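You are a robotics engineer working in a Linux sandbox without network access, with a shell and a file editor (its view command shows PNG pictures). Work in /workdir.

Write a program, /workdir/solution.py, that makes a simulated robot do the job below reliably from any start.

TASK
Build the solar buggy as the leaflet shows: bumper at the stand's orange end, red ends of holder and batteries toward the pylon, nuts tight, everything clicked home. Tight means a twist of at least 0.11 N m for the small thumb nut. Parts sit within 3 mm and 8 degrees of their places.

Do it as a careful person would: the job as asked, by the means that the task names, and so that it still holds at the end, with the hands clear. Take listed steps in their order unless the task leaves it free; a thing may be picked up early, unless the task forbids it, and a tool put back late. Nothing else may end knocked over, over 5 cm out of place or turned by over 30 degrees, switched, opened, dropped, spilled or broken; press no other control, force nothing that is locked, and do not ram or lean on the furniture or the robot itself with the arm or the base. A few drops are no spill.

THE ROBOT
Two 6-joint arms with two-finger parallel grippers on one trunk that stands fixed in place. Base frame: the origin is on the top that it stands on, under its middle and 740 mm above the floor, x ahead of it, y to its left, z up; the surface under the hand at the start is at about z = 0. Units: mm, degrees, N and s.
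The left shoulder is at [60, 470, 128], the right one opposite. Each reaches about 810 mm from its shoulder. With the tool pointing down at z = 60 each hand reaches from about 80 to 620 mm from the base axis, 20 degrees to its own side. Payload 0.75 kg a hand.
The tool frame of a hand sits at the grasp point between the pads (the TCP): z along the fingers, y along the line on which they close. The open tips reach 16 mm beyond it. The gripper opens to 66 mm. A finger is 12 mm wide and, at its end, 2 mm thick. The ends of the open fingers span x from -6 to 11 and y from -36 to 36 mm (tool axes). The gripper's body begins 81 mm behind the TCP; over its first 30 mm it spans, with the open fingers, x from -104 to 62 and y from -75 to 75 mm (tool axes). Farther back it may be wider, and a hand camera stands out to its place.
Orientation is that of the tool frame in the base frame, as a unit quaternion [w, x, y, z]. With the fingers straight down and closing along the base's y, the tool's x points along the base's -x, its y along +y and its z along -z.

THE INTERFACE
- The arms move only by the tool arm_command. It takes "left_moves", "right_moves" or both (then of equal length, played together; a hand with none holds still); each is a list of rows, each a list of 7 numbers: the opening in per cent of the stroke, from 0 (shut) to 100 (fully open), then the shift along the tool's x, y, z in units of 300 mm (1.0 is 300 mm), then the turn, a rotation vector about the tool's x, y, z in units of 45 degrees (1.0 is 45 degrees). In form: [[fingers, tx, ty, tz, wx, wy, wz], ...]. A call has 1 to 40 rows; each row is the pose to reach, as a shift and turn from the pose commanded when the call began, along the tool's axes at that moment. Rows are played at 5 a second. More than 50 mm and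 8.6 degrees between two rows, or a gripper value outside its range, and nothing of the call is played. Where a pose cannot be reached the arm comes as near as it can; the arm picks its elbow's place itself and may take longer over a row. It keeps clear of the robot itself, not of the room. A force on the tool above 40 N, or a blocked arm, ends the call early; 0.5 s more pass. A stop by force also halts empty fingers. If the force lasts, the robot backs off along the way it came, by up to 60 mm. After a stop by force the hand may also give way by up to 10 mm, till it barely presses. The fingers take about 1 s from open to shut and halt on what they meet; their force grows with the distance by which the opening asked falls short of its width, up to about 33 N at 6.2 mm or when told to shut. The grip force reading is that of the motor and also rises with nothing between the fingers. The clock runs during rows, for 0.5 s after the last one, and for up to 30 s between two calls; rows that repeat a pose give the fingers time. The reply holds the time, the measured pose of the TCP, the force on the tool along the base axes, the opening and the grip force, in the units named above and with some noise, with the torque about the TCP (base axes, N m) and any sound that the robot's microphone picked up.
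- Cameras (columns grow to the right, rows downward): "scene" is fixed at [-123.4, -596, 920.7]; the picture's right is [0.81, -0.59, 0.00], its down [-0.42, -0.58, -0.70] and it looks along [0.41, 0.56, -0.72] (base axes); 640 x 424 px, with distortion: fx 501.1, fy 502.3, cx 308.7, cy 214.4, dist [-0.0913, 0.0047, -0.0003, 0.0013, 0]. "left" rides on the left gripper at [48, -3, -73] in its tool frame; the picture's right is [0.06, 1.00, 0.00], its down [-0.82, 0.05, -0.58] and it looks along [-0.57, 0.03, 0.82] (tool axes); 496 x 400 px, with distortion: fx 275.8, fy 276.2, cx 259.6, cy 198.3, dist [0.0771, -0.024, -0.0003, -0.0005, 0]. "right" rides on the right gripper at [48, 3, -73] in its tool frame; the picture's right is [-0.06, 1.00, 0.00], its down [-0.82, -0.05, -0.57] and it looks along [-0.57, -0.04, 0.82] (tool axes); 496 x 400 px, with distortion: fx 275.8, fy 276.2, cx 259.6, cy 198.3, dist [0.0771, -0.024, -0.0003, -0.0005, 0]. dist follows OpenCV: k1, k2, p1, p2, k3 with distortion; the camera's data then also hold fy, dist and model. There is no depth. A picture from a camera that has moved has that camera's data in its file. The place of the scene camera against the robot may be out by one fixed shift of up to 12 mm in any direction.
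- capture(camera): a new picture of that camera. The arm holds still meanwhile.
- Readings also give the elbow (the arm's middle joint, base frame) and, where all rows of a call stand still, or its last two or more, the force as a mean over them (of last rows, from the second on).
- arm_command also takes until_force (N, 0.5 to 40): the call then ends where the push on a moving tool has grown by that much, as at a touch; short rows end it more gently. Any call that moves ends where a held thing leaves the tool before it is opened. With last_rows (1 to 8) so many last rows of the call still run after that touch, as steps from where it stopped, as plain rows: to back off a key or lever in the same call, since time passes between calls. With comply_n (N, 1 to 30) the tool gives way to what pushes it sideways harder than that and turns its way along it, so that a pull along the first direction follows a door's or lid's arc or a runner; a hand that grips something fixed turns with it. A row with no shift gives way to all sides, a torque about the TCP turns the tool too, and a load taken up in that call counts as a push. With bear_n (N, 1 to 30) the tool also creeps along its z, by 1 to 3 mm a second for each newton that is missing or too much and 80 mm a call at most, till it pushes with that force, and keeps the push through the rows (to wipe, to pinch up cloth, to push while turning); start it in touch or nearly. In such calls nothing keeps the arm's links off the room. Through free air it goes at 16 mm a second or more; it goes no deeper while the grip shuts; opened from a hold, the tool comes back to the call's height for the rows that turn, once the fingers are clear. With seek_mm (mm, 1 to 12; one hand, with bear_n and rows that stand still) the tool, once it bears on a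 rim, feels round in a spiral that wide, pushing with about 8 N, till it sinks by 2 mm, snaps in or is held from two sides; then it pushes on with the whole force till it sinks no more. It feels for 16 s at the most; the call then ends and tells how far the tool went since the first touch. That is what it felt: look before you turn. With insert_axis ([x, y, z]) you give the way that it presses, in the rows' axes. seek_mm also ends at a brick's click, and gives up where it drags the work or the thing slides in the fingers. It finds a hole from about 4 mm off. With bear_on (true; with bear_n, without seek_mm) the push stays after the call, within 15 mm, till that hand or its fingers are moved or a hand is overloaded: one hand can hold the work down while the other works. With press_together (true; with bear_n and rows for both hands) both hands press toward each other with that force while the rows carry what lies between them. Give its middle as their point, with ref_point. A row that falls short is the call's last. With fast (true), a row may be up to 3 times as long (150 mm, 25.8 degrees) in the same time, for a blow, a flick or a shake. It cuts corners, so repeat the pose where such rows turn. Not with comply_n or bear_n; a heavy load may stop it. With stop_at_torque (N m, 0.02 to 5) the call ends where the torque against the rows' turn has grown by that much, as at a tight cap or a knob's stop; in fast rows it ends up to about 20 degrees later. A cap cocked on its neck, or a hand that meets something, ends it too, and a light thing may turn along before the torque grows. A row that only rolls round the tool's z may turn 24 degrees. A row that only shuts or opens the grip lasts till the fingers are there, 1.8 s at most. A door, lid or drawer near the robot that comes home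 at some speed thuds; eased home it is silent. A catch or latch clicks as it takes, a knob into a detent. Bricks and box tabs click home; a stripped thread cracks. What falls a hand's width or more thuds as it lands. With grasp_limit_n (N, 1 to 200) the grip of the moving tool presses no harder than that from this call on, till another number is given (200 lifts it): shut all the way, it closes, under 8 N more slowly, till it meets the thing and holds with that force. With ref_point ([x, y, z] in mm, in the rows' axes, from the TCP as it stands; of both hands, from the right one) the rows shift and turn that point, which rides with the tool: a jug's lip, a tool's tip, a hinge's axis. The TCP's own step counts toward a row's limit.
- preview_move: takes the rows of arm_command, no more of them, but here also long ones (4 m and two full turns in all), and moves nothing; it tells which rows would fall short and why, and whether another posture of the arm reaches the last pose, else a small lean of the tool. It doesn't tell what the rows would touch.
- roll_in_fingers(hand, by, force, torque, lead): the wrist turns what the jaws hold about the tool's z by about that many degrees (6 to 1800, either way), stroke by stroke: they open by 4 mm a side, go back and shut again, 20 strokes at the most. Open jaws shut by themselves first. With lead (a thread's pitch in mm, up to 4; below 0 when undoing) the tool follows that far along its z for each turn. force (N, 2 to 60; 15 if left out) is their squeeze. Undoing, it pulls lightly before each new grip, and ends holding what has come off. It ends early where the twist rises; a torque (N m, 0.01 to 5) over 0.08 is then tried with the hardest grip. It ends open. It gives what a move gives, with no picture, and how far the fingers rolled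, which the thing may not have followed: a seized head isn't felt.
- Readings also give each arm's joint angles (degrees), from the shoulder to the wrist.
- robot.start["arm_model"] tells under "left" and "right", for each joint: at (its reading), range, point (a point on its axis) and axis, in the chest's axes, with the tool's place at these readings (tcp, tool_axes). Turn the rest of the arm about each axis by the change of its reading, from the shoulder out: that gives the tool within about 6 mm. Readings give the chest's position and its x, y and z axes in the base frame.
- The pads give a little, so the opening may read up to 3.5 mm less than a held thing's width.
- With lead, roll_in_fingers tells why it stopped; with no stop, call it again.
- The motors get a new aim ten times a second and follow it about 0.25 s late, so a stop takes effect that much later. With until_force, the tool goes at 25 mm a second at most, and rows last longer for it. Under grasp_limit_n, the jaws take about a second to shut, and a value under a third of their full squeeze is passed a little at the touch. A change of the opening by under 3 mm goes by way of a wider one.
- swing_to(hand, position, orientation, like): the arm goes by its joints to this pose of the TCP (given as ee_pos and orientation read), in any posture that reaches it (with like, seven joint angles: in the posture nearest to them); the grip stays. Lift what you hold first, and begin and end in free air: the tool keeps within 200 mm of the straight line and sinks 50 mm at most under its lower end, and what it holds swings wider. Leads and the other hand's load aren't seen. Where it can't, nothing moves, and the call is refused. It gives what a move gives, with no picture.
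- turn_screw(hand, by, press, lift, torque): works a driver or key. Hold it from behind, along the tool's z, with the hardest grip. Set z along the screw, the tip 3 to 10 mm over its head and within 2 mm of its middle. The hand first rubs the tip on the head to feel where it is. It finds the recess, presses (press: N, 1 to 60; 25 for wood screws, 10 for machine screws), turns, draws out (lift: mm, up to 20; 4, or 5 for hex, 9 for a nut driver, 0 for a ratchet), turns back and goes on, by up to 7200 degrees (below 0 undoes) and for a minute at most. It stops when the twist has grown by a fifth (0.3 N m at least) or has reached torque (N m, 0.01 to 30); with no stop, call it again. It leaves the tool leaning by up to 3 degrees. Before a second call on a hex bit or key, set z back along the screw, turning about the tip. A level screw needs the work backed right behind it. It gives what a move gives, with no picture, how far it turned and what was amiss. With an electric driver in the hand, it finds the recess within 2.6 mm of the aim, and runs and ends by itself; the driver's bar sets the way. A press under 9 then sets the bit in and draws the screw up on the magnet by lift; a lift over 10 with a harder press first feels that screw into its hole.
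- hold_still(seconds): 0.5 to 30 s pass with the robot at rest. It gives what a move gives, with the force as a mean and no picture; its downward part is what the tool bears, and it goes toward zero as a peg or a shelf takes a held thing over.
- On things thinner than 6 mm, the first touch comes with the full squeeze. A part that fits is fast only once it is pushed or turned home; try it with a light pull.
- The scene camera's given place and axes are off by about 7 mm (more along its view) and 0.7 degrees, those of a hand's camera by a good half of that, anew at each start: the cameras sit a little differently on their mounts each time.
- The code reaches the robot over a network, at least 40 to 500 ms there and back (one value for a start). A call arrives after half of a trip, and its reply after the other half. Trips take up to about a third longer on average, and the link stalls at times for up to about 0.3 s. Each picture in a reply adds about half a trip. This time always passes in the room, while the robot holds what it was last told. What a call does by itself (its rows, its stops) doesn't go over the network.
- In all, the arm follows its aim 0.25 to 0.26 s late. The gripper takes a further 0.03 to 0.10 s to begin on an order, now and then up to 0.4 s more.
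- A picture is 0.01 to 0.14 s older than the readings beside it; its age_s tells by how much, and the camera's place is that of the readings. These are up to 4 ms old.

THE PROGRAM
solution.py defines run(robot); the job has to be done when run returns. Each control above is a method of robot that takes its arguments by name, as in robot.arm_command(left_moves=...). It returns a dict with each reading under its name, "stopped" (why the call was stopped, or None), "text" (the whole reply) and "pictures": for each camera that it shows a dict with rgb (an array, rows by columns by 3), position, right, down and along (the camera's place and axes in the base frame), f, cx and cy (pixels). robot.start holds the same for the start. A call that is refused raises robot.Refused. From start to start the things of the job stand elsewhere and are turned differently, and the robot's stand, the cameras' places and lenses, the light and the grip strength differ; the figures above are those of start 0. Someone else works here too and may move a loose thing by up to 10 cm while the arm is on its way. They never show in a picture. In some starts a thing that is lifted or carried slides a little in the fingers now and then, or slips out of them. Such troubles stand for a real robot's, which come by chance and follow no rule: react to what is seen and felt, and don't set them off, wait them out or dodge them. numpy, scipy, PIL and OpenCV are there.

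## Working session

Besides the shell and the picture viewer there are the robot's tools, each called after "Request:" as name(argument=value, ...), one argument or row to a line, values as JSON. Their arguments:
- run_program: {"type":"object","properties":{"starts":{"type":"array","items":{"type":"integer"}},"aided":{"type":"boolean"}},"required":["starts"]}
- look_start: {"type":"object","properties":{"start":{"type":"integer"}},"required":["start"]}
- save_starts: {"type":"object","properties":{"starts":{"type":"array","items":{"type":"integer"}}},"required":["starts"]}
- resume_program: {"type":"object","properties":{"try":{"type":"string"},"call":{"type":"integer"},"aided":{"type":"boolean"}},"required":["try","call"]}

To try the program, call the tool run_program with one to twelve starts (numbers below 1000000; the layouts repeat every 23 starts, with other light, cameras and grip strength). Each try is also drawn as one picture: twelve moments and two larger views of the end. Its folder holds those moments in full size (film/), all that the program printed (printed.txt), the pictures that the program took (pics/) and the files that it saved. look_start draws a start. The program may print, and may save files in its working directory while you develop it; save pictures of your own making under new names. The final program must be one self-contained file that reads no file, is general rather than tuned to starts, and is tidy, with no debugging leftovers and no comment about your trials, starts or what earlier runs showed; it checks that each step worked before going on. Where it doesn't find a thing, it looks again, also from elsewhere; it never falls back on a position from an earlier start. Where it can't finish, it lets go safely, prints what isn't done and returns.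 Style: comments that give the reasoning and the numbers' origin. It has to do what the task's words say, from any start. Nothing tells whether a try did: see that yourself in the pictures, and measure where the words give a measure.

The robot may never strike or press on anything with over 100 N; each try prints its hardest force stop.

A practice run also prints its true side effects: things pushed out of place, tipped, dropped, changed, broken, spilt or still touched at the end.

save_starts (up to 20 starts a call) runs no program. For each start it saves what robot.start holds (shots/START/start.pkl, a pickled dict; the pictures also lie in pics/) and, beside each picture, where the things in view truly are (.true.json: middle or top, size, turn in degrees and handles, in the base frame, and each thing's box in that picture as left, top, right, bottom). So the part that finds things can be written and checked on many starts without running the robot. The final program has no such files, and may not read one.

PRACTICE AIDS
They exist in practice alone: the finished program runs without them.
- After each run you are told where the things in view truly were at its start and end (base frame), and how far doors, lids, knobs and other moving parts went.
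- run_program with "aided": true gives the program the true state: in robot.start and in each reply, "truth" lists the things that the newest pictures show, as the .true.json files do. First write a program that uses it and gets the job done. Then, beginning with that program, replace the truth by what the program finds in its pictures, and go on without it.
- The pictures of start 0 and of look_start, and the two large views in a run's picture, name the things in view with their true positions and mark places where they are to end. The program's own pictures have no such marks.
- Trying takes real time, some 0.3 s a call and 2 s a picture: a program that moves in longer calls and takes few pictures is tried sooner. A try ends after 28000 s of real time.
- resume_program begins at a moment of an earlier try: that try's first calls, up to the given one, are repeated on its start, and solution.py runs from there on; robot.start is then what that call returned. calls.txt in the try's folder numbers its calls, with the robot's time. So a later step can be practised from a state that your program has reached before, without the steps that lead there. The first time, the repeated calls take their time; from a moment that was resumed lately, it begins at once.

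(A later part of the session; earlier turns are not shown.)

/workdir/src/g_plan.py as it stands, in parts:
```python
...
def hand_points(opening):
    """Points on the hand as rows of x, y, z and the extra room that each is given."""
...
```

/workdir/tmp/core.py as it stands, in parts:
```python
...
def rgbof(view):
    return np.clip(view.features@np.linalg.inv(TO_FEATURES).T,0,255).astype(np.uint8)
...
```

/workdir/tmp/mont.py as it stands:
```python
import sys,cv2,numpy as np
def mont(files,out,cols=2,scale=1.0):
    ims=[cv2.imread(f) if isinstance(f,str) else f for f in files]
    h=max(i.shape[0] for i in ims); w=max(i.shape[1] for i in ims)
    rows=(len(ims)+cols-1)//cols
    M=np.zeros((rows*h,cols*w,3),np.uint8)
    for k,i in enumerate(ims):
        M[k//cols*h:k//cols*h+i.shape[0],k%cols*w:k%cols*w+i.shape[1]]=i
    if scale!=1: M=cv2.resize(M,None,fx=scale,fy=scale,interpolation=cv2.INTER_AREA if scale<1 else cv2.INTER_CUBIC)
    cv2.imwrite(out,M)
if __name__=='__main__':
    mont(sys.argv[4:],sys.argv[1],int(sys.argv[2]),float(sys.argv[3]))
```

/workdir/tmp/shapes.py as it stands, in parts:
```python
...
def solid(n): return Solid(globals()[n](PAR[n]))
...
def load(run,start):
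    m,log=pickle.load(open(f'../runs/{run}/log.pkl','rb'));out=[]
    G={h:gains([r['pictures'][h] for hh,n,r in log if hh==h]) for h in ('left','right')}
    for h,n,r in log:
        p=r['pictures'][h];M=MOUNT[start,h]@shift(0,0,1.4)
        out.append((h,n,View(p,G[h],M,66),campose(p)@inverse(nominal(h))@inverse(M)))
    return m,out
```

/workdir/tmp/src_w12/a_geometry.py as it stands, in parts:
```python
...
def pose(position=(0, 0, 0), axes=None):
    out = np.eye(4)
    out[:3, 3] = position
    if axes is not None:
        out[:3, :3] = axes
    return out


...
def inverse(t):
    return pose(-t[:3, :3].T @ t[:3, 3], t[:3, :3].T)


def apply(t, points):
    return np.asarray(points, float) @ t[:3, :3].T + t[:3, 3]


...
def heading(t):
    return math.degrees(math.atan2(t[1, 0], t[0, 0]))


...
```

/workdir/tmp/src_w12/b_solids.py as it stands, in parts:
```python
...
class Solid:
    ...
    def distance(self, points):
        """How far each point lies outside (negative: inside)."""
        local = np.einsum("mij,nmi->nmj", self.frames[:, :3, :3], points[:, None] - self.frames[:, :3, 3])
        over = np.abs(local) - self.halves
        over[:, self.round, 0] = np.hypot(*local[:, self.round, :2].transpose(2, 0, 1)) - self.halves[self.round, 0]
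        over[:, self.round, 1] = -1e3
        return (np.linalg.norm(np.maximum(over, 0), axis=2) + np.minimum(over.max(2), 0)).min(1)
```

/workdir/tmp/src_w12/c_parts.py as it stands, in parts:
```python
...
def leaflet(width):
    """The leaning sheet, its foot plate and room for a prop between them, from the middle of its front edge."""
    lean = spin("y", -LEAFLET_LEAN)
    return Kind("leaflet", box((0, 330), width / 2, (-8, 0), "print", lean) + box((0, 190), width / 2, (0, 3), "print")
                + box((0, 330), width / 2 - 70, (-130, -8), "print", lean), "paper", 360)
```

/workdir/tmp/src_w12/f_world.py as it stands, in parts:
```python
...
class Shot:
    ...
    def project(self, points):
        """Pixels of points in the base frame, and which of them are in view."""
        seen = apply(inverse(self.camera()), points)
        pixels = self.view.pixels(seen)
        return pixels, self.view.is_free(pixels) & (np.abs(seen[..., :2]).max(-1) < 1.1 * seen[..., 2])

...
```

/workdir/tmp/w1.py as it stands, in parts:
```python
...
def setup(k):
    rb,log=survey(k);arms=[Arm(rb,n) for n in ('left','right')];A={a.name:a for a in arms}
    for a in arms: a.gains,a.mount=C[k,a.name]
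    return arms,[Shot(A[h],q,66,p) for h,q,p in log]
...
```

```bash
cd /workdir/tmp; awk '/^#/{n=substr($1,2)+0} n>=260&&n<=266' ../runs/038_start106/raw.txt | grep -E "^#|left_ee|left_or|left_force|left_ft|left_joint|left_elbow|stopped|heard" | cut -c1-200; sed -n 110,200p ../src/g_plan.py; grep -n "def leaflet" -A22 ../src/*.py | head -60; grep -n "def find_leaflets" -A50 ../src/f_world.py
```

```text
#260 arm_command {} [('left_moves', 4, [100.0, 0.091, 0.029, -0.126, 0.068, -0.25, -0.003])]
left_ee_pos: [219.1, 413.6, 279.5]
left_orientation: [0.085, 0.034, 0.995, -0.023]
left_force: [3.2, -0.6, 1.9]
left_ft_torque: [0.04, 0.01, 0.01]
left_joint angles: [20.1, -41.5, 0.0, 115.3, -0.5, 96.2, 16.0]
left_elbow: [-85.0, 523.2, 391.8]
#261 arm_command {} [('left_moves', 13, [100.0, -1.125, -0.143, 0.543, 0.118, 0.401, -0.677])]
left_ee_pos: [574.1, 342.0, 179.6]
left_orientation: [-0.083, -0.22, 0.968, -0.082]
left_force: [-11.6, 0.9, -3.2]
left_ft_torque: [0.04, 0.13, -0.05]
left_joint angles: [9.4, 46.1, 0.0, 28.4, 13.2, 110.4, 39.1]
left_elbow: [314.1, 428.0, 293.1]
#262 arm_command {} [('left_moves', 7, [100.0, -0.069, 0.033, 0.341, -0.137, 0.204, -0.044])]
left_ee_pos: [577.7, 331.4, 124.2]
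left_orientation: [-0.127, -0.262, 0.955, -0.063]
left_force: [-5.1, -2.5, 6.7]
left_ft_torque: [0.57, -1.22, 0.26]
left_joint angles: [10.2, 51.9, 0.0, 28.7, 13.6, 109.3, 44.2]
left_elbow: [328.0, 422.1, 266.1]
stopped in row 5 (left hand): the force on the tool passed its limit at 40 N (the readings are from after the stop); the commanded pose is now the measured one
#263 arm_command {} [('left_moves', 5, [100.0, 0.157, 0.008, -0.414, 0.201, -0.242, 0.071])]
left_ee_pos: [561.2, 339.3, 266.8]
left_orientation: [-0.008, -0.232, 0.965, -0.12]
left_force: [9.9, -1.7, 4.2]
left_ft_torque: [0.0, 0.13, -0.04]
left_joint angles: [9.6, 38.1, 0.0, 25.5, 14.0, 111.2, 42.3]
left_elbow: [288.9, 431.0, 327.0]
#264 arm_command {} [('left_moves', 5, [100.0, -0.067, 0.041, 0.264, -0.123, 0.154, 0.025])]
left_ee_pos: [575.3, 341.4, 206.5]
left_orientation: [-0.06, -0.211, 0.971, -0.095]
left_force: [0.1, 0.1, 2.1]
left_ft_torque: [0.0, 0.13, -0.02]
left_joint angles: [9.3, 46.2, 0.0, 22.6, 13.8, 113.0, 39.0]
left_elbow: [314.1, 428.0, 293.1]
#265 arm_command {} [('left_moves', 8, [100.0, -0.068, 0.061, 0.423, -0.173, 0.251, -0.077])]
left_ee_pos: [578.1, 338.7, 158.9]
left_orientation: [-0.103, -0.218, 0.967, -0.078]
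left_force: [-9.0, 1.1, -3.7]
left_ft_torque: [-0.01, -0.18, 0.14]
left_joint angles: [9.5, 50.5, 0.0, 24.2, 13.8, 112.4, 39.4]
left_elbow: [325.9, 426.0, 273.0]
stopped in row 5 (left hand): the force on the tool passed its limit at 40 N (the readings are from after the stop); the commanded pose is now the measured one
#266 arm_command {} [('left_moves', 4, [93.939, 0.084, -0.009, -0.243, 0.103, -0.153, 0.042])]
left_ee_pos: [571.7, 340.6, 222.3]
left_orientation: [-0.044, -0.21, 0.971, -0.101]
left_force: [2.7, -0.4, -1.8]
left_ft_torque: [0.0, -0.21, 0.02]
left_joint angles: [9.4, 43.2, 0.0, 25.1, 13.7, 111.6, 38.9]
left_elbow: [305.0, 429.0, 306.0]

def surface_points(x, y, z, step):
    grid = np.stack(np.meshgrid(*(np.linspace(a, b, 2 + int((b - a) / step)) for a, b in (x, y, z)), indexing="ij"), -1)
    inner = np.zeros(grid.shape[:3], bool)
    inner[1:-1, 1:-1, 1:-1] = True
    return grid[~inner]


@functools.lru_cache(None)
def skin(kind):
    """A few hundred points all round a part's surface: the nearest ones to a grid on the box round it."""
    points, solid = sprites(kind)[1].reshape(-1, 3), kind.solid
    around = surface_points(*zip(solid.low, solid.high), np.clip(solid.radius / 6, 5, 13))
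    return points[np.unique(KDTree(points).query(around)[1])]


@functools.lru_cache(None)
def hand_points(opening):
    """Points on the hand as rows of x, y, z and the extra room that each is given."""
    rows, table = [], np.array(FINGER[::-1], float)
    for z in [16, 13, 10, 7, 4, 0, -4, -8, -12, -16, -20, -26, -32, -39, -46, -54, -62, -70, -78]:
        x0, x1, thick = (np.interp(z, table[:, 0], table[:, k]) for k in (1, 2, 3))
        ring = surface_points((x0, x1), (opening / 2, opening / 2 + thick), (z, z), 3.5 if z > -21 else 7)
        rows += [np.c_[np.unique(ring, axis=0) * [1, side, 1], np.full(len(ring) // 2, np.interp(z, (-60, 0), (3, 0)))]
                 for side in (-1, 1)]
    for block in HAND_BLOCKS:
        points = surface_points(*block, 14)
        rows.append(np.c_[points, np.full(len(points), 5)])
    return np.concatenate(rows)


class Room:
    """Tells how near points come to the things and the clutter on the table. tried: hand poses used in this step so far."""

    def __init__(self, things, layers, tried=()):
        self.things, self.layers, self.tried, self._openings = things, layers, tried, {}

    @staticmethod
    def layered(heights):
        """For each 6 mm of height: how far it is to the nearest clutter that rises above it."""
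        return np.array([(np.minimum(cv2.distanceTransform(np.uint8(heights <= z), cv2.DIST_L2, 5), 99) - 0.5) * GRID
                         for z in range(0, 102, 6)])

    def distances(self, points, enough):
        """Each point's distance from the nearest obstacle, up to enough."""
        cells = ((points - [GRID_X[0, 0] - GRID / 2, GRID_Y[0, 0] - GRID / 2, 0]) / [GRID, GRID, 6]).astype(int)
        i, j, k = np.clip(cells, 0, np.array(self.layers.shape)[[1, 2, 0]] - 1).T
        least = np.minimum(self.layers[k, i, j], enough)
        low, high, farthest = points.min(0), points.max(0), np.max(enough)
        for thing in self.things:
            centre = thing.centre()
            if np.linalg.norm(centre - np.clip(centre, low, high)) < thing.solid.radius + farthest:
                local = apply(inverse(thing.pose), points)
                near = np.maximum(local - thing.solid.high, thing.solid.low - local).max(1) < least
                if near.any():
                    least[near] = np.minimum(least[near], thing.solid.distance(local[near]))
        return least

    def hand_clearance(self, tool, opening, enough):
        hand = hand_points(round(opening))
        points, extra = apply(tool, hand[:, :3]), hand[:, 3]
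        if (points[:, 2] - extra).min() < 0.9:
            return -9.0
        return (self.distances(points, extra + enough) - extra).min()

    def widest_opening(self, tool, width):
        """The opening that leaves the fingers most room between the part and its neighbours, and that room."""
        key = width, (np.r_[tool[:3, 3] * 3, tool[:3, 1:3].ravel() * 100].round() + 0).tobytes()
        if key not in self._openings:
            best, clear = (-9.0, width), self.hand_clearance(tool, width, 4)
            for play in sorted({min(play, (STROKE - width) / 2) for play in (1.9, 2.8, 4, 6)}) if clear > 0 else ():
                clear = min(clear, self.hand_clearance(tool, width + 2 * play, 4))
                if clear < best[0]:
                    break
                best = min(clear, play - 0.5), width + 2 * play
            self._openings[key] = best[::-1]
        return self._openings[key]


class Grasp:
    """A pose of the tool in the part's frame."""

    def __init__(self, kind, pinch, t, cost):
        self.kind, self.pinch, self.width, self.pose, self.cost = kind, pinch, pinch.width, t, cost

    def fits(self):
        """Whether the hand is clear of the part itself."""
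        hand, solid = hand_points(round(self.width + 3)), self.kind.solid
        points = apply(self.pose, hand[:, :3])
        near = np.maximum(points - solid.high, solid.low - points).max(1) < 10
../src/c_parts.py:190:def leaflet(width):
../src/c_parts.py-191-    """The leaning sheet, its foot plate and room for a prop between them, from the middle of its front edge."""
../src/c_parts.py-192-    lean = spin("y", -LEAFLET_LEAN)
../src/c_parts.py-193-    return Kind("leaflet", box((0, 330), width / 2, (-8, 0), "print", lean) + box((0, 190), width / 2, (0, 3), "print")
../src/c_parts.py-194-                + box((0, 330), width / 2 - 70, (-130, -8), "print", lean), "paper", 360)
324:def find_leaflets(shots):
325-    """A leaflet stands where the table looks warm, like paper; its sheet leans back from the front edge."""
326-    floor = np.stack([GRID_X, GRID_Y, 0 * GRID_X], -1)
327-    warmth, total = 0 * GRID_X, 0 * GRID_X + 1e-9
328-    for shot in shots:
329-        pixels, in_view = shot.project(floor)
330-        light, a, b = shot.view.read(cv2.GaussianBlur(shot.view.features, (0, 0), 1.0), pixels).transpose(2, 0, 1)
331-        weight = (in_view & (light > 60) & (np.hypot(a, b) < 0.14 * light)) / ((floor - shot.camera()[:3, 3]) ** 2).sum(-1)
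332-        warmth, total = warmth + weight * (0.34 * a + 0.94 * b) / (light + 12), total + weight
333-    # Paper's warmth is about 0.04 and the table's 0.
334-    foot = cv2.morphologyEx(np.uint8(warmth > 0.022 * total), cv2.MORPH_OPEN, np.ones((3, 3)))
335-    _, labels, stats, _ = cv2.connectedComponentsWithStats(cv2.morphologyEx(foot, cv2.MORPH_CLOSE, np.ones((3, 3))))
336-    leaflets = []
337-    for label in np.flatnonzero(stats[1:, 4] * GRID ** 2 > 12000) + 1:
338-        cells = np.c_[GRID_X[labels == label], GRID_Y[labels == label]]
339-        # The front edge is the line facing the robot with most cells right behind it and fewest before it.
340-        options = []
341-        for yaw in np.arange(-8, 8.1, 0.5):
342-            depth = cells @ spin("z", yaw)[:2, 0]
343-            options += [(((depth >= front) & (depth < front + 15)).sum() - 2 * ((depth < front) & (depth > front - 15)).sum(), yaw, front)
344-                        for front in depth.min() + np.arange(0, 90, 1.5)]
345-        _, yaw, front = max(options)
346-        depth, side = (cells @ spin("z", yaw)[:2, :2]).T
347-        ends = np.percentile(side[(depth > front) & (depth < front + 60)], [0.5, 99.5])
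348-        if front > 400:
349-            leaflets.append(Thing(leaflet(ends[1] - ends[0] + 6), spin("z", yaw) @ shift(front - 1.5, ends.mean())))
350-    return leaflets
351-
352-
353-def relief(things):
354-    """The heights of the things over the grid."""
355-    heights, cells = np.zeros(GRID_X.size), np.c_[GRID_X.ravel(), GRID_Y.ravel(), 0 * GRID_X.ravel()]
356-    for thing in things:
357-        corners = apply(thing.pose, thing.solid.corners)
358-        under = np.flatnonzero(((cells >= corners.min(0)) & (cells <= corners.max(0)))[:, :2].all(1))
359-        eye = thing.centre() + 1e5 * UP
360-        rays = unit(cells[under] - eye)
361-        depth = thing.solid.cast(apply(inverse(thing.pose), eye), rays @ thing.pose[:3, :3])[0]
362-        heights[under] = np.maximum(heights[under], eye[2] + depth * rays[:, 2])
363-    return heights.reshape(GRID_X.shape).astype(np.float32)
364-
365-
366-def widened(heights, mm):
367-    return cv2.dilate(heights, cv2.getStructuringElement(cv2.MORPH_ELLIPSE, (2 * round(mm / GRID) + 1,) * 2))
368-
369-
370-def height_at(heights, points):
371-    i, j = (np.clip((points[..., k] - grid[0, 0]) / GRID + 0.5, 0, grid.shape[k] - 1).astype(int)
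372-            for k, grid in enumerate((GRID_X, GRID_Y)))
373-    return heights[i, j]
374-
```

```bash
cd /workdir/tmp; export OMP_NUM_THREADS=1; cat w1.py | head -30; cat core.py; grep -n "LEAFLET_LEAN" ../src/*.py | head -3; cat > y1.py <<'E'
from core import *
import pickle
d=pickle.load(open('../runs/038_start106/state_7.pkl','rb'))
print([(w,p[:3,3].round(),round(heading(p),1)) for w,p in d['leaflets']])
for pos,q in (([577.7,331.4,124.2],[-0.127,-0.262,0.955,-0.063]),([578.1,338.7,158.9],[-0.103,-0.218,0.967,-0.078]),([574.1, 342.0, 179.6],[-0.083, -0.22, 0.968, -0.082])):
    t=pose(pos,Rotation.from_quat(q[1:]+q[:1]).as_matrix())
    h=hand_points(66);P=apply(t,h[:,:3])
    print('max x',P[P[:,0].argmax()].round(),h[P[:,0].argmax()])
    for w,p in d['leaflets']:
        D=leaflet(w).solid.distance(apply(inverse(p),P));k=D.argmin();print('  leaflet',round(D[k],1),P[k].round(),h[k])
E
python3 y1.py
```

```text
from data import *
C=pickle.load(open('cams.pkl','rb'))
def setup(k):
    rb,log=survey(k);arms=[Arm(rb,n) for n in ('left','right')];A={a.name:a for a in arms}
    for a in arms: a.gains,a.mount=C[k,a.name]
    return arms,[Shot(A[h],q,66,p) for h,q,p in log]
if __name__=='__main__':
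  for k in map(int,sys.argv[1:]):
    arms,shots=setup(k);t0=time.time();ims=[]
    for i,s in enumerate(shots):
        items=[];txt=''
        for kind in (STAND,CHASSIS):
            for g in guesses(s,kind):
                if g[0][0]<.45: continue
                cam=s.camera();f=max((fit_from_afar(s.view,kind.solid,inverse(cam)@t,spread(10,3),12) for o,t in g),key=lambda f:f.quality)
                W=cam@f.pose;items.append((kind.solid,f.pose));txt+=f' {g[0][0]:.2f}/{f.quality:.2f}/{f.runs}'
                print(i,kind.name,round(g[0][0],2),round(f.quality,2),f.runs,W[:3,3],round(heading(W)))
        ims.append(draw(s.view,items,.75,roi=(0,0,496,400),text=f'{i}'+txt))
    print(time.time()-t0);mont(ims,'m.png',5)
def restore(k):
    arms,shots=setup(k);E,TW,TH,SG=pickle.load(open('cal.pkl','rb'))[k]
    for a,e in zip(arms,E):a.errors=e
    for s,t in zip(shots,TW):s.twist=t
    return arms,shots,[Thing(KINDS[n],p) for n,p in TH],SG
# loads the source parts into one namespace for offline work
import glob,os,pickle,sys,json,time
_here=os.path.dirname(os.path.abspath(__file__))
for _f in sorted(glob.glob(_here+'/../src/[a-y]_*.py')):
    exec(compile(open(_f).read(),_f,'exec'))
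STATE=None
exec(open(_here+'/../exp/dev.py').read())
np.set_printoptions(precision=2,suppress=True,linewidth=200)
from mont import mont
def rgbof(view):
    return np.clip(view.features@np.linalg.inv(TO_FEATURES).T,0,255).astype(np.uint8)
def draw(view,items,S=3,pad=15,roi=None,size=None,text=None):
    """items: list of Outline or (solid,t,others)"""
    ol=[o if isinstance(o,Outline) else Outline.of(view,o[0],o[1],o[2] if len(o)>2 else (),2.0) for o in items]
    im=rgbof(view)[:,:,::-1]
    if roi is None:
        px=np.concatenate([o.pixels.reshape(-1,2) for o in ol[:1]]+[np.zeros((0,2))])
        if not len(px): px=np.array([[0,0],[495,399]])
        lo=np.maximum(px.min(0)-pad,0).astype(int);hi=np.minimum(px.max(0)+pad,[496,400]).astype(int)
    else: lo,hi=np.array(roi[:2]),np.array(roi[2:])
    if size: S=size/max(hi-lo)
    im=cv2.resize(np.ascontiguousarray(im[lo[1]:hi[1],lo[0]:hi[0]]),None,fx=S,fy=S,interpolation=cv2.INTER_CUBIC)
    for k,o in enumerate(ol):
        for p in o.pixels.reshape(-1,2):
            q=((p-lo+0.5)*S-0.5).round().astype(int)
            cv2.rectangle(im,(q[0],q[1]),(q[0]+int(S>2.5),q[1]+int(S>2.5)),[(255,0,255),(0,255,255),(0,255,0),(255,255,0)][k%4],-1)
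    if text: cv2.putText(im,text,(3,12),0,0.42,(0,0,255),1)
    return im
def campose(p): 
    return pose(p['position'],Rotation.from_matrix(np.array([p['right'],p['down'],p['along']],float).T).as_matrix())
def runrecs(run):
    """records of a run with rebuilt shots"""
    from data import loadpic
    d=sorted(glob.glob(f'/workdir/runs/{run}*'))[0]
    st=pickle.load(open(sorted(glob.glob(d+'/state_*.pkl'))[0],'rb'));b=restore_builder(None,st);arms={a.name:a for a in b.arms}
    out=[];shots={}
    caps=[int(l.split()[0]) for l in open(d+'/calls.txt') if 'capture' in l];pics=[f for f in sorted(glob.glob(d+'/pics/*.png'),key=lambda f:int(os.path.basename(f).split('_')[0])) if '/000_' not in f]
    caps=caps[len(caps)-len(pics):]
    for r in pickle.load(open(d+'/recs.pkl','rb')):
        if 'arm' in r:
            f=pics[caps.index(r['n']):][:1] if r['n'] in caps else []
            if f and r['n'] not in shots: shots[r['n']]=Shot(arms[r['arm']],r['q'],r['gap'],loadpic(f[0]))
        r['shot']=shots.get(r['n']);out.append(r)
    return b,out
def assembly(n): return Solid([p for s in STEPS[:n] for p in moved(s.kind.pieces,s.seat)])
../src/c_parts.py:187:LEAFLET_LEAN = 63.0
../src/c_parts.py:192:    lean = spin("y", -LEAFLET_LEAN)
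[(np.float64(428.96489509396815), array([499.,  40.,   0.]), -1.0), (np.float64(264.18154907403556), array([503., 629.,   0.]), -0.5)]
max x [714. 388. 214.] [-116.  -27. -125.    5.]
  leaflet 13.5 [603. 263. 215.] [ 37. -76. -80.   5.]
  leaflet 64.2 [591. 434. 212.] [ -37.   76. -106.    5.]
max x [713. 386. 256.] [-116.  -27. -125.    5.]
  leaflet 31.9 [614. 282. 247.] [ 12.33 -76.   -80.     5.  ]
  leaflet 60.6 [595. 442. 245.] [ -37.   76. -106.    5.]
max x [705. 390. 282.] [-116.  -27. -125.    5.]
  leaflet 42.0 [618. 290. 267.] [  0. -76. -80.   5.]
  leaflet 63.5 [681. 438. 275.] [-116.   27. -125.    5.]
```

```bash
cd /workdir/tmp; export OMP_NUM_THREADS=1; cat data.py | head -40; cat > y2.py <<'E'
from w1 import *
CH=pickle.load(open('chart.pkl','rb'))
ims=[]
for k in range(20):
    E,TW,TH,L,H=CH[k]
    print(k,[(round(w),p[:2,3].round().tolist()) for w,p in L],'stand',TH[0][1][:2,3].round(), 'max x part',max(round(p[0,3]) for n,p in TH))
E
python3 y2.py
```

```text
from core import *
def nominal(h):
    s=1 if h=='left' else -1
    return pose([47.7,-2.85*s,-73.2],Rotation.from_matrix(np.array([[0.06*s,0.9982,0],[-0.8169,0.049*s,-0.5746],[-0.5736,0.0347*s,0.8184]]).T).as_matrix())
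class Rb:
    def __init__(s,k): s.start=pickle.load(open(f'/workdir/shots/{k}/start.pkl','rb'))
def loadpic(f):
    p=json.load(open(f[:-4]+'.json'));p['rgb']=cv2.imread(f)[:,:,::-1].copy()
    for k in ('position','right','down','along'):p[k]=np.array(p[k])
    return p
def survey(k):
    rb=Rb(k)
    if k>=10: return rb,pickle.load(open(f'/workdir/runs/013_start{k}/log.pkl','rb'))[1]
    arms={n:Arm(rb,n) for n in ('left','right')};log=[]
    for f in sorted(glob.glob(f'/workdir/runs/012_start{k}/pics/*.png'))[3:]:
        h='left' if 'left' in f else 'right';p=loadpic(f)
        log.append((h,arms[h].solve(campose(p)@inverse(nominal(h))),p))
    return rb,log
def truth(k):
    out=[]
    for f in glob.glob(f'/workdir/shots/{k}/**/*.true.json',recursive=True):
        j=json.load(open(f))
        for t in (j if isinstance(j,list) else j.get('things',j)):
            if not any(o['name']==t['name'] and o['centre']==t['centre'] for o in out): out.append(t)
    return out
if __name__=='__main__':
    print(truth(0)[:3]);print([len(truth(k)) for k in range(20)])
    ims=[]
    for k in range(0,20):
        rb,log=survey(k)
        best=[]
        for h,q,p in log:
            r=p['rgb'].astype(float);m=((r[...,2]>r[...,1]*1.5)&(r[...,0]>r[...,1]*1.25)&(r[...,2]>50)).astype(np.uint8)
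            n,l,s,c=cv2.connectedComponentsWithStats(m)
            if n>1:
                i=1+s[1:,4].argmax();x,y,w,hh,a=s[i]
                if x>5 and y>5 and x+w<490 and y+hh<395: best.append((a,p['rgb'][max(0,y-8):y+hh+8,max(0,x-8):x+w+8]))
        best.sort(key=lambda b:-b[0]);im=best[0][1][::-1,::-1,::-1];s=300/max(im.shape);ims.append(cv2.resize(im,None,fx=s,fy=s,interpolation=cv2.INTER_CUBIC))
    mont(ims[:18],'m.png',6)
NAMES={'buggy chassis':'chassis','wheel axle':'axle','panel spacer':'spacer','roof panel':'panel','buggy motor':'motor','axle keeper':'keeper','bumper':'bumper','twin cell holder':'holder','solar battery':'battery','switch block':'switch','small thumb nut':'nut','motor pylon':'pylon','saddle clip':'clip'}
0 [(427, [540.0, -43.0]), (315, [549.0, 603.0])] stand [334. -12.] max x part 528
1 [(429, [554.0, -6.0]), (309, [550.0, 606.0])] stand [337.  -9.] max x part 665
2 [(309, [497.0, 606.0]), (426, [503.0, -28.0])] stand [289. -10.] max x part 568
3 [(424, [546.0, -64.0]), (366, [554.0, 578.0])] stand [338. -64.] max x part 619
4 [(426, [548.0, -67.0]), (360, [555.0, 581.0])] stand [344. -59.] max x part 674
5 [(423, [557.0, 21.0]), (264, [549.0, 629.0])] stand [337.  38.] max x part 505
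6 [(426, [494.0, -88.0]), (408, [494.0, 557.0])] stand [ 284. -107.] max x part 502
7 [(426, [548.0, 82.0]), (255, [545.0, 633.0])] stand [335.  43.] max x part 647
8 [(427, [503.0, -109.0]), (413, [504.0, 553.0])] stand [ 291. -112.] max x part 537
9 [(426, [551.0, -10.0]), (312, [552.0, 605.0])] stand [337. -10.] max x part 565
10 [(255, [491.0, 633.0]), (426, [499.0, 50.0])] stand [287.  44.] max x part 526
11 [(427, [548.0, 2.0]), (312, [552.0, 605.0])] stand [339. -12.] max x part 543
12 [(309, [547.0, 606.0]), (423, [553.0, 4.0])] stand [337.  -9.] max x part 632
13 [(426, [498.0, -51.0]), (363, [503.0, 580.0])] stand [285. -62.] max x part 557
14 [(435, [498.0, 43.0]), (268, [505.0, 629.0])] stand [285.  39.] max x part 543
15 [(357, [538.0, 582.0]), (426, [556.0, -28.0])] stand [336. -58.] max x part 605
16 [(429, [498.0, -60.0]), (360, [504.0, 581.0])] stand [293. -61.] max x part 568
17 [(426, [538.0, -86.0]), (366, [549.0, 578.0])] stand [333. -63.] max x part 629
18 [(424, [555.0, -68.0]), (369, [561.0, 577.0])] stand [341. -65.] max x part 630
19 [(424, [558.0, 52.0]), (261, [556.0, 630.0])] stand [346.  40.] max x part 529
```

```bash
cd /workdir/tmp; export OMP_NUM_THREADS=1; cat > y2.py <<'E'
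from w1 import *
CH=pickle.load(open('chart.pkl','rb'))
ims=[]
for k in (0,2,4,8,14,15,17,19):
    arms,shots=setup(k);E,TW,TH,L,H=CH[k]
    for a,e in zip(arms,E):a.errors=e
    for s,t in zip(shots,TW):s.twist=t
    front=np.mean([p[0,3] for w,p in L])
    best=max(shots,key=lambda s:s.project(np.array([[front+213,y,0] for y in range(-600,-300,20)]+[[front+213,y,0] for y in range(280,420,20)]))[1].sum())
    im=np.ascontiguousarray(rgbof(best.view)[:,:,::-1])
    for dx,c in ((190,(0,255,0)),(213,(0,0,255)),(236,(255,0,0))):
        px,ok=best.project(np.array([[front+dx,y,0] for y in range(-700,700,15)],float))
        for p in px[ok]: cv2.circle(im,tuple(p.round().astype(int)),1,c,-1)
    cv2.putText(im,f'{k} {front:.0f}',(3,390),0,.6,(0,255,255),1);ims.append(im[:260])
mont(ims,'m.png',3)
E
python3 y2.py
```

```text
(no output)
```

View /workdir/tmp/m.png

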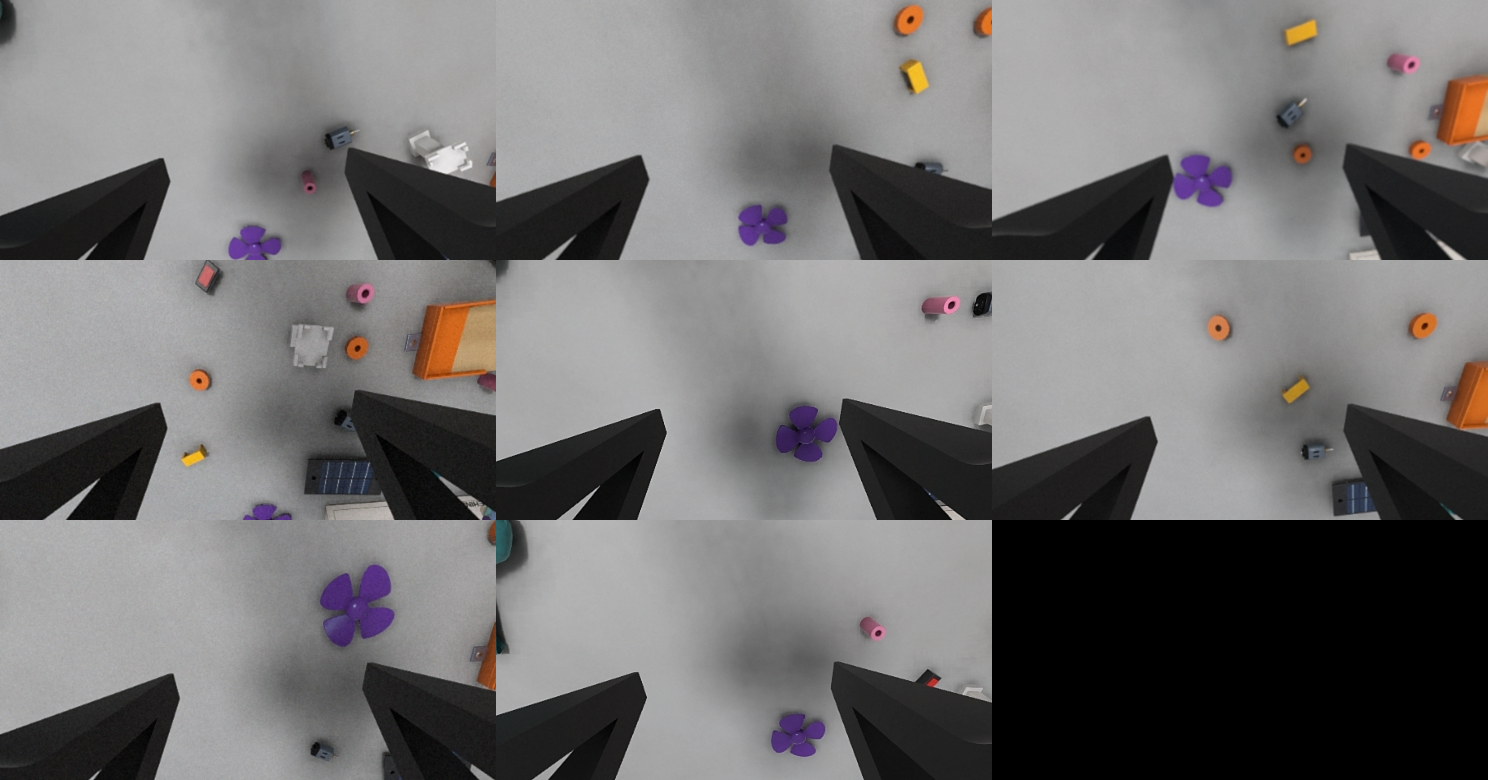

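```bash
cd /workdir/tmp; export OMP_NUM_THREADS=1; sed -i 's/ims.append(im\[:260\])/ims.append(im[220:,100:400])/; s/(3,390)/(103,240)/; s/mont(ims,.m.png.,3)/mont(ims,"m.png",4)/' y2.py; python3 y2.py
```

```text
(no output)
```

View /workdir/tmp/m.png

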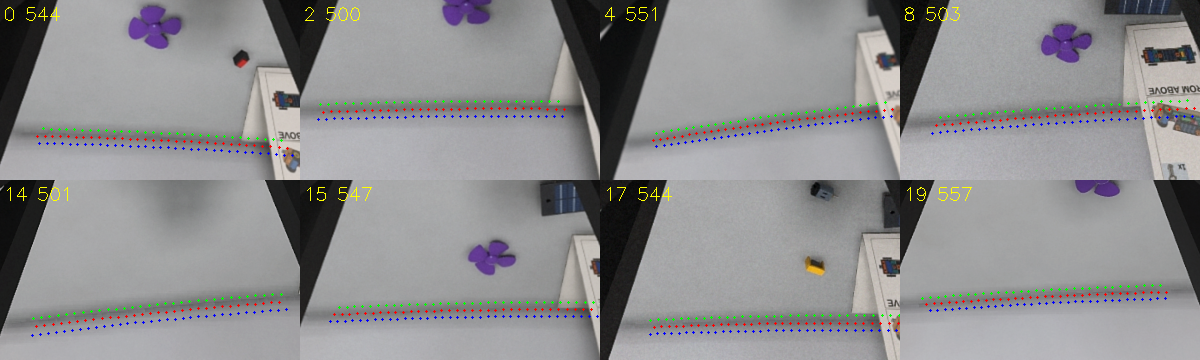

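```bash
cd /workdir; grep -n "def distance" -A16 src/b_solids.py; sed -n 200,440p src/g_plan.py
```

```text
137:    def distance(self, points):
138-        """How far each point lies outside (negative: inside)."""
139-        local = np.einsum("mij,nmi->nmj", self.frames[:, :3, :3], points[:, None] - self.frames[:, :3, 3])
140-        over = np.abs(local) - self.halves
141-        over[:, self.round, 0] = np.hypot(*local[:, self.round, :2].transpose(2, 0, 1)) - self.halves[self.round, 0]
142-        over[:, self.round, 1] = -1e3
143-        return (np.linalg.norm(np.maximum(over, 0), axis=2) + np.minimum(over.max(2), 0)).min(1)
        near = np.maximum(points - solid.high, solid.low - points).max(1) < 10
        return not near.any() or (solid.distance(points[near]) - hand[near, 3]).min() > 0.3


@functools.lru_cache(None)
def grasps(kind, pressing=False):
    """All ways to put the fingers on the part's pinches, or on the place to press it."""
    # A nut has to sit on the axis that the hand rolls about.
    x = 0 if kind is NUT and not pressing else -PAD_X
    return [Grasp(kind, pinch, pinch.frame @ spin("y", lean) @ DOWN @ spin("z", flip) @ shift(x, 0, reach - 16),
                  pinch.cost + 0.4 * (pinch.reaches[0] - reach))
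            for pinch in (presses(kind) if pressing else PINCHES[kind])
            for lean in pinch.leans for flip in (0, 180) for reach in pinch.reaches]


def lean_cost(tools, out=UP, most=66):
    lean = np.degrees(np.arccos(np.clip(-tools[..., :3, 2] @ out, -1, 1)))
    return np.where(lean < most, (lean / 15) ** 2, np.inf)


@functools.lru_cache(None)
def leans(kind, rest):
    """What each grasp's lean costs on a part that lies so; inf where the table or the part itself is in the way."""
    costs = lean_cost(rest.pose @ [grasp.pose for grasp in grasps(kind)])
    for k in np.flatnonzero(np.isfinite(costs)):
        grasp = grasps(kind)[k]
        hand = hand_points(round(grasp.width + 4))
        if (apply(rest.pose @ grasp.pose, hand[:, :3])[:, 2] - hand[:, 3]).min() < 0.9 or not grasp.fits:
            costs[k] = np.inf
    return costs


def awkwardness(arm, tools, widths, *lean_limits):
    """A cost for each tool pose from its lean and the joints' limits; inf where it's out of the question."""
    cost = lean_cost(tools, *lean_limits)
    tips = (tools[..., 2, 3] + 16 * tools[..., 2, 2] + PAD_X * tools[..., 2, 0] - 5 * np.abs(tools[..., 2, 0])
            - (widths / 2 + 4) * np.abs(tools[..., 2, 1]))
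    # The robot keeps the ends of the gripper's rail 140 mm from the shoulder's axis (measured with preview_move).
    rail = tools[..., :2, 3] - 93 * tools[..., :2, 2] - arm.points[1, :2]
    apart = np.minimum(*(np.linalg.norm(rail + end * tools[..., :2, 1], axis=-1) for end in (-38, 38)))
    cost[(tips < 0.9) | (apart < 145)] = np.inf
    chosen = np.isfinite(cost)
    margin = np.minimum(*(arm.margin(arm.roughly(tools[chosen] @ shift(z=-back))) for back in (0, HOVER)))
    cost[chosen] += np.where(margin > 0, 12 / (np.abs(margin) + 4), np.inf)
    return cost


# An arm with its hand round a part at a pose, the opening to use there, and a cost.
Stance = collections.namedtuple("Stance", "arm grasp part opening cost", defaults=(None, None, 0))
# From one stance to another. goal: "seat", "drag" or the rest that the part is laid in.
Move = collections.namedtuple("Move", "cost start end goal")


def cheapest_move(moves):
    return min(filter(None, moves), key=lambda move: move.cost, default=None)


def drawn_out(t, direction, mm):
    """A pose moved by so many mm. A level way climbs, or the wrist would skim over what stands behind the hand."""
    return pose(mm * unit(direction + UP * (direction[2] < 0.3))) @ t


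def backed_off(tool, mm=HOVER):
    return drawn_out(tool, -tool[:3, 2], mm)


def stance(arm, grasp, t, room, out=UP, way=45, spare=0):
    """Checks a grasp on a part at t, which comes or goes by so many mm along out. None where it won't do.

    spare: degrees that the joints keep in hand for a part that sits askew in the fingers."""
    tool = t @ grasp.pose
    cost, lifted = awkwardness(arm, tool[None], grasp.width, out)[0], drawn_out(tool, out, way)
    if np.isinf(cost) or arm.margin(arm.roughly(lifted)) < spare or not grasp.fits:
        return None
    opening, clear = room.widest_opening(tool, grasp.width)
    if clear < 0.5 or any(room.hand_clearance(other, opening, 1) < 0.5 for other in (backed_off(tool), lifted)):
        return None
    # A pose that comes up again has failed before, perhaps for a reason that the models don't hold.
    repeats = sum(np.linalg.norm(twist_between(tool, other) / np.repeat([15, 14 * DEG], 3)) < 1 for other in room.tried)
    return Stance(arm, grasp, t, opening, cost + 6 / (clear + 0.5) - 1.3 + 2 * repeats ** 2)


class Planner:
    """Chooses arm and grasp for a step, with a stop on the table where no one grasp serves both ends."""

    def __init__(self, arms, step, frame, room, pressing=False):
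        self.arms, self.step, self.kind, self.frame, self.room = arms, step, step.kind, frame, room
        low, high = self.kind.solid.low, self.kind.solid.high
        self.outline = surface_points(*zip(low, high), 12)
        self.outline = self.outline[self.kind.solid.distance(self.outline) < 4]
        if pressing:
            rolls = [np.eye(4)]
        elif self.kind is PROPELLER:  # it may sit on its shaft at any angle
            rolls = [spin("z", a) for a in range(0, 90, 15)]
        else:
            rolls = [self.kind.rolled(a) for a in range(0, 360, 15)] if self.kind.axis else [np.eye(4)]
        self.seats = np.array([frame @ step.seat @ twin @ roll for twin in self.kind.twins for roll in rolls])
        self.out = (frame @ step.seat)[:3, 2]
        self.grasps = grasps(self.kind, pressing)
        self.poses, self.widths, self.costs = (np.array([getattr(grasp, name) for grasp in self.grasps])
                                               for name in ("pose", "width", "cost"))
        self.seat_costs = self.bounds(self.seats[:, None], self.out, 3 if self.kind is NUT else 25 if pressing else 56)
        self._ends = {}
        loose = Room([thing for thing in room.things if thing.kind in PARTS], Room.layered(0 * GRID_X))
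        way_in = np.vstack([apply(self.seats[0], self.outline) + high * self.out for high in np.arange(0, step.lead_in + 30, 8)])
        self.is_blocked = not pressing and loose.distances(way_in, 5.0).min() < 3

    def bounds(self, t, *lean_limits):
        """The least that each arm's grasps can cost on a part at t."""
        return np.array([awkwardness(arm, t @ self.poses, self.widths, *lean_limits) for arm in self.arms])

    def end(self, a, k):
        """The best stance for seating the part with arm a and grasp k."""
        if (a, k) not in self._ends:
            best = None
            for seat in np.argsort(self.seat_costs[a, :, k], kind="stable")[:24]:
                if self.seat_costs[a, seat, k] < (best.cost - 0.2 if best else np.inf):
                    option = stance(self.arms[a], self.grasps[k], self.seats[seat], self.room, self.out, self.step.lead_in + 25, 5)
                    best = option if option and (not best or option.cost < best.cost) else best
            self._ends[a, k] = best
        return self._ends[a, k]

    def cheapest(self, bounds, check, count=1, tries=300):
        """Checks arms and grasps in the order of their bounds; gives the best (cost, ...) that check returns."""
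        found = []
        for index in np.argsort(bounds, axis=None, kind="stable"):
            a, k = np.unravel_index(index, bounds.shape)
            if not tries or bounds[a, k] >= (found[count - 1][0] - 0.3 if len(found) >= count else np.inf):
                break
            if self.grasps[k].fits:
                tries, result = tries - 1, check(a, k)
                found = sorted(found + [result], key=lambda entry: entry[0]) if result else found
        return found[:count]

    def ending(self):
        """The best stance at the seat, or None."""
        def check(a, k):
            return self.end(a, k) and (self.costs[k] + self.end(a, k).cost, self.end(a, k))
        return next((end for _, end in self.cheapest(self.costs + self.seat_costs.min(1), check)), None)

    def starts(self, t, further=0.0, count=1):
        """The best (cost, stance, grasp's number) to take a part at t, where each grasp costs something further on."""
        further = self.costs + further

        def check(a, k):
            start = stance(self.arms[a], self.grasps[k], t, self.room)
            return start and (further[k] + start.cost, start, k)
        return self.cheapest(further + self.bounds(t), check, count)

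    def direct(self, t):
        """The move from t right into the seat, or None."""
        def check(a, k):
            end = self.end(a, k)
            start = end and stance(self.arms[a], self.grasps[k], t, self.room)
            return start and Move(self.costs[k] + start.cost + 2 * end.cost, start, end, "seat")
        return next(iter(self.cheapest(self.costs + self.bounds(t) + 2 * self.seat_costs.min(1), check)), None)

    def righting(self, tilt):
        """What each grasp costs for setting down a part that is tilted so, well nearer to upright."""
        return np.min([leans(self.kind, rest) for rest in self.kind.rests if rest.tilt <= max(tilt - 40, 0)], 0)

    def has_room(self, t, mm):
        return self.room.distances(apply(t, self.outline), mm + 1.0).min() > mm

    def free_spots(self):
        """Places on the table with room for the part, and a cost that is lower where there is more."""
        spots = np.array([(x, y, 0) for x in range(110, 500, 20) for y in range(-360, 361, 20)], float)
        room = np.min([self.room.distances(spots + [0, 0, z], 200.0) for z in (3, 14, 35)], 0)
        # The hands need the room round the stand.
        room = np.minimum(room, STAND.solid.distance(apply(inverse(self.frame), spots)) - 30)
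        spare = room - np.linalg.norm((self.kind.solid.high - self.kind.solid.low)[:2]) / 2 * (0.4 if self.kind is CHASSIS else 1)
        spots, spare = spots[spare > 10], spare[spare > 10]
        # Within 100 mm of the trunk a part is out of both hands' reach, so a margin is kept from there too.
        return spots, 60 / np.minimum(spare, 50) + np.maximum(200 - np.linalg.norm(spots, axis=1), 0) / 20

    def stopover(self, t, rest, held=None):
        """The move that leaves the part lying in rest, well placed to go on; or None.

        held: the stance of a hand that already has the part."""
        lying = leans(self.kind, rest)
        legs = [[(0, held, 0)] if held else [(cost, start, lying[k]) for cost, start, k in self.starts(t, lying, 10)]]
        if legs[0] and rest is self.kind.rests[0]:
            def last(a, k):
                end = self.end(a, k)
                return end and (self.costs[k] + 2 * end.cost + lying[k], end, lying[k])
            legs.append(self.cheapest(self.costs + 2 * self.seat_costs.min(1) + lying, last, 10))
        elif legs[0] and rest.stable:
            righting = self.costs + lying + self.righting(rest.tilt)
            legs.append(self.cheapest(np.array([righting] * 2), lambda a, k: (righting[k], Stance(self.arms[a], self.grasps[k]), lying[k]), 20))
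        if not all(legs):
            return None
        spots, crowding = self.free_spots()
        places = np.array([pose(spot) for spot in spots]).reshape(-1, 1, 4, 4) @ [spin("z", yaw) @ rest.pose for yaw in range(0, 360, 30)]
        costs = [np.array([cost - lean + awkwardness(leg.arm, places @ leg.grasp.pose, leg.grasp.width) for cost, leg, lean in options])
                 for options in legs]
        bounds = sum(cost.min(0) for cost in costs) + crowding[:, None]
        for index in np.argsort(bounds, axis=None, kind="stable")[:300]:
            i, j = np.unravel_index(index, bounds.shape)
            if np.isfinite(bounds[i, j]) and self.has_room(places[i, j], 7):
                chosen = [options[cost[:, i, j].argmin()][1] for options, cost in zip(legs, costs)]
                there = [stance(leg.arm, leg.grasp, places[i, j], self.room) for leg in chosen]
                if all(there):
                    return Move(bounds[i, j] + STOPOVER_COST, chosen[0], there[0], rest)
        return None

    def onward(self, t):
        """The best next move for a part at t, or None. One that lies upside down may take two goes to right."""
        if self.is_blocked:
            return None
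        moves, tilt = [self.direct(t)], angle_between(t[:3, 2], UP)
        if not moves[0] or moves[0].cost > 2 * STOPOVER_COST:
            moves.append(self.stopover(t, self.kind.rests[0]))
        for gain in (135, 45, -20):  # with no gain, it is only turned so that an arm can lean the right way
            if not any(moves) and tilt > 45:
                moves = [self.stopover(t, rest) for rest in self.kind.rests[1:] if 0 <= tilt - rest.tilt - gain < 90
                         and angle_between(rest.pose[2, :3], t[2, :3]) < 135 and (gain > 0 or rest.stable)]
        return cheapest_move(moves)

    def drag(self, t):
        """A move that slides the part along the table to where it can be gripped, or None."""
        tips, moves = Planner(self.arms, self.step, self.frame, self.room, pressing=True), []
        on_top = np.array([0 if (t @ grasp.pinch.frame)[2, 2] > 0.8 else np.inf for grasp in tips.grasps])
        touches = [entry[1] for entry in tips.starts(t, on_top, 8)]
        righting = self.righting(angle_between(t[:3, 2], UP))
        for yaw, length in itertools.product(range(0, 360, 30), (50, 90)) if touches else ():
            way = [pose(spin("z", yaw)[:3, 0] * length * share) @ t for share in (0.25, 0.5, 0.75, 1)]
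            if all(self.has_room(place, 1) for place in way):
                grips = self.starts(way[-1], righting)
                for start in touches if grips else ():
                    stances = [stance(start.arm, start.grasp, place, self.room) for place in way]
                    if all(stances):
                        moves.append(Move(grips[0][0] + start.cost + stances[-1].cost + length / 40, start, stances[-1], "drag"))
                        break
        return cheapest_move(moves)
```

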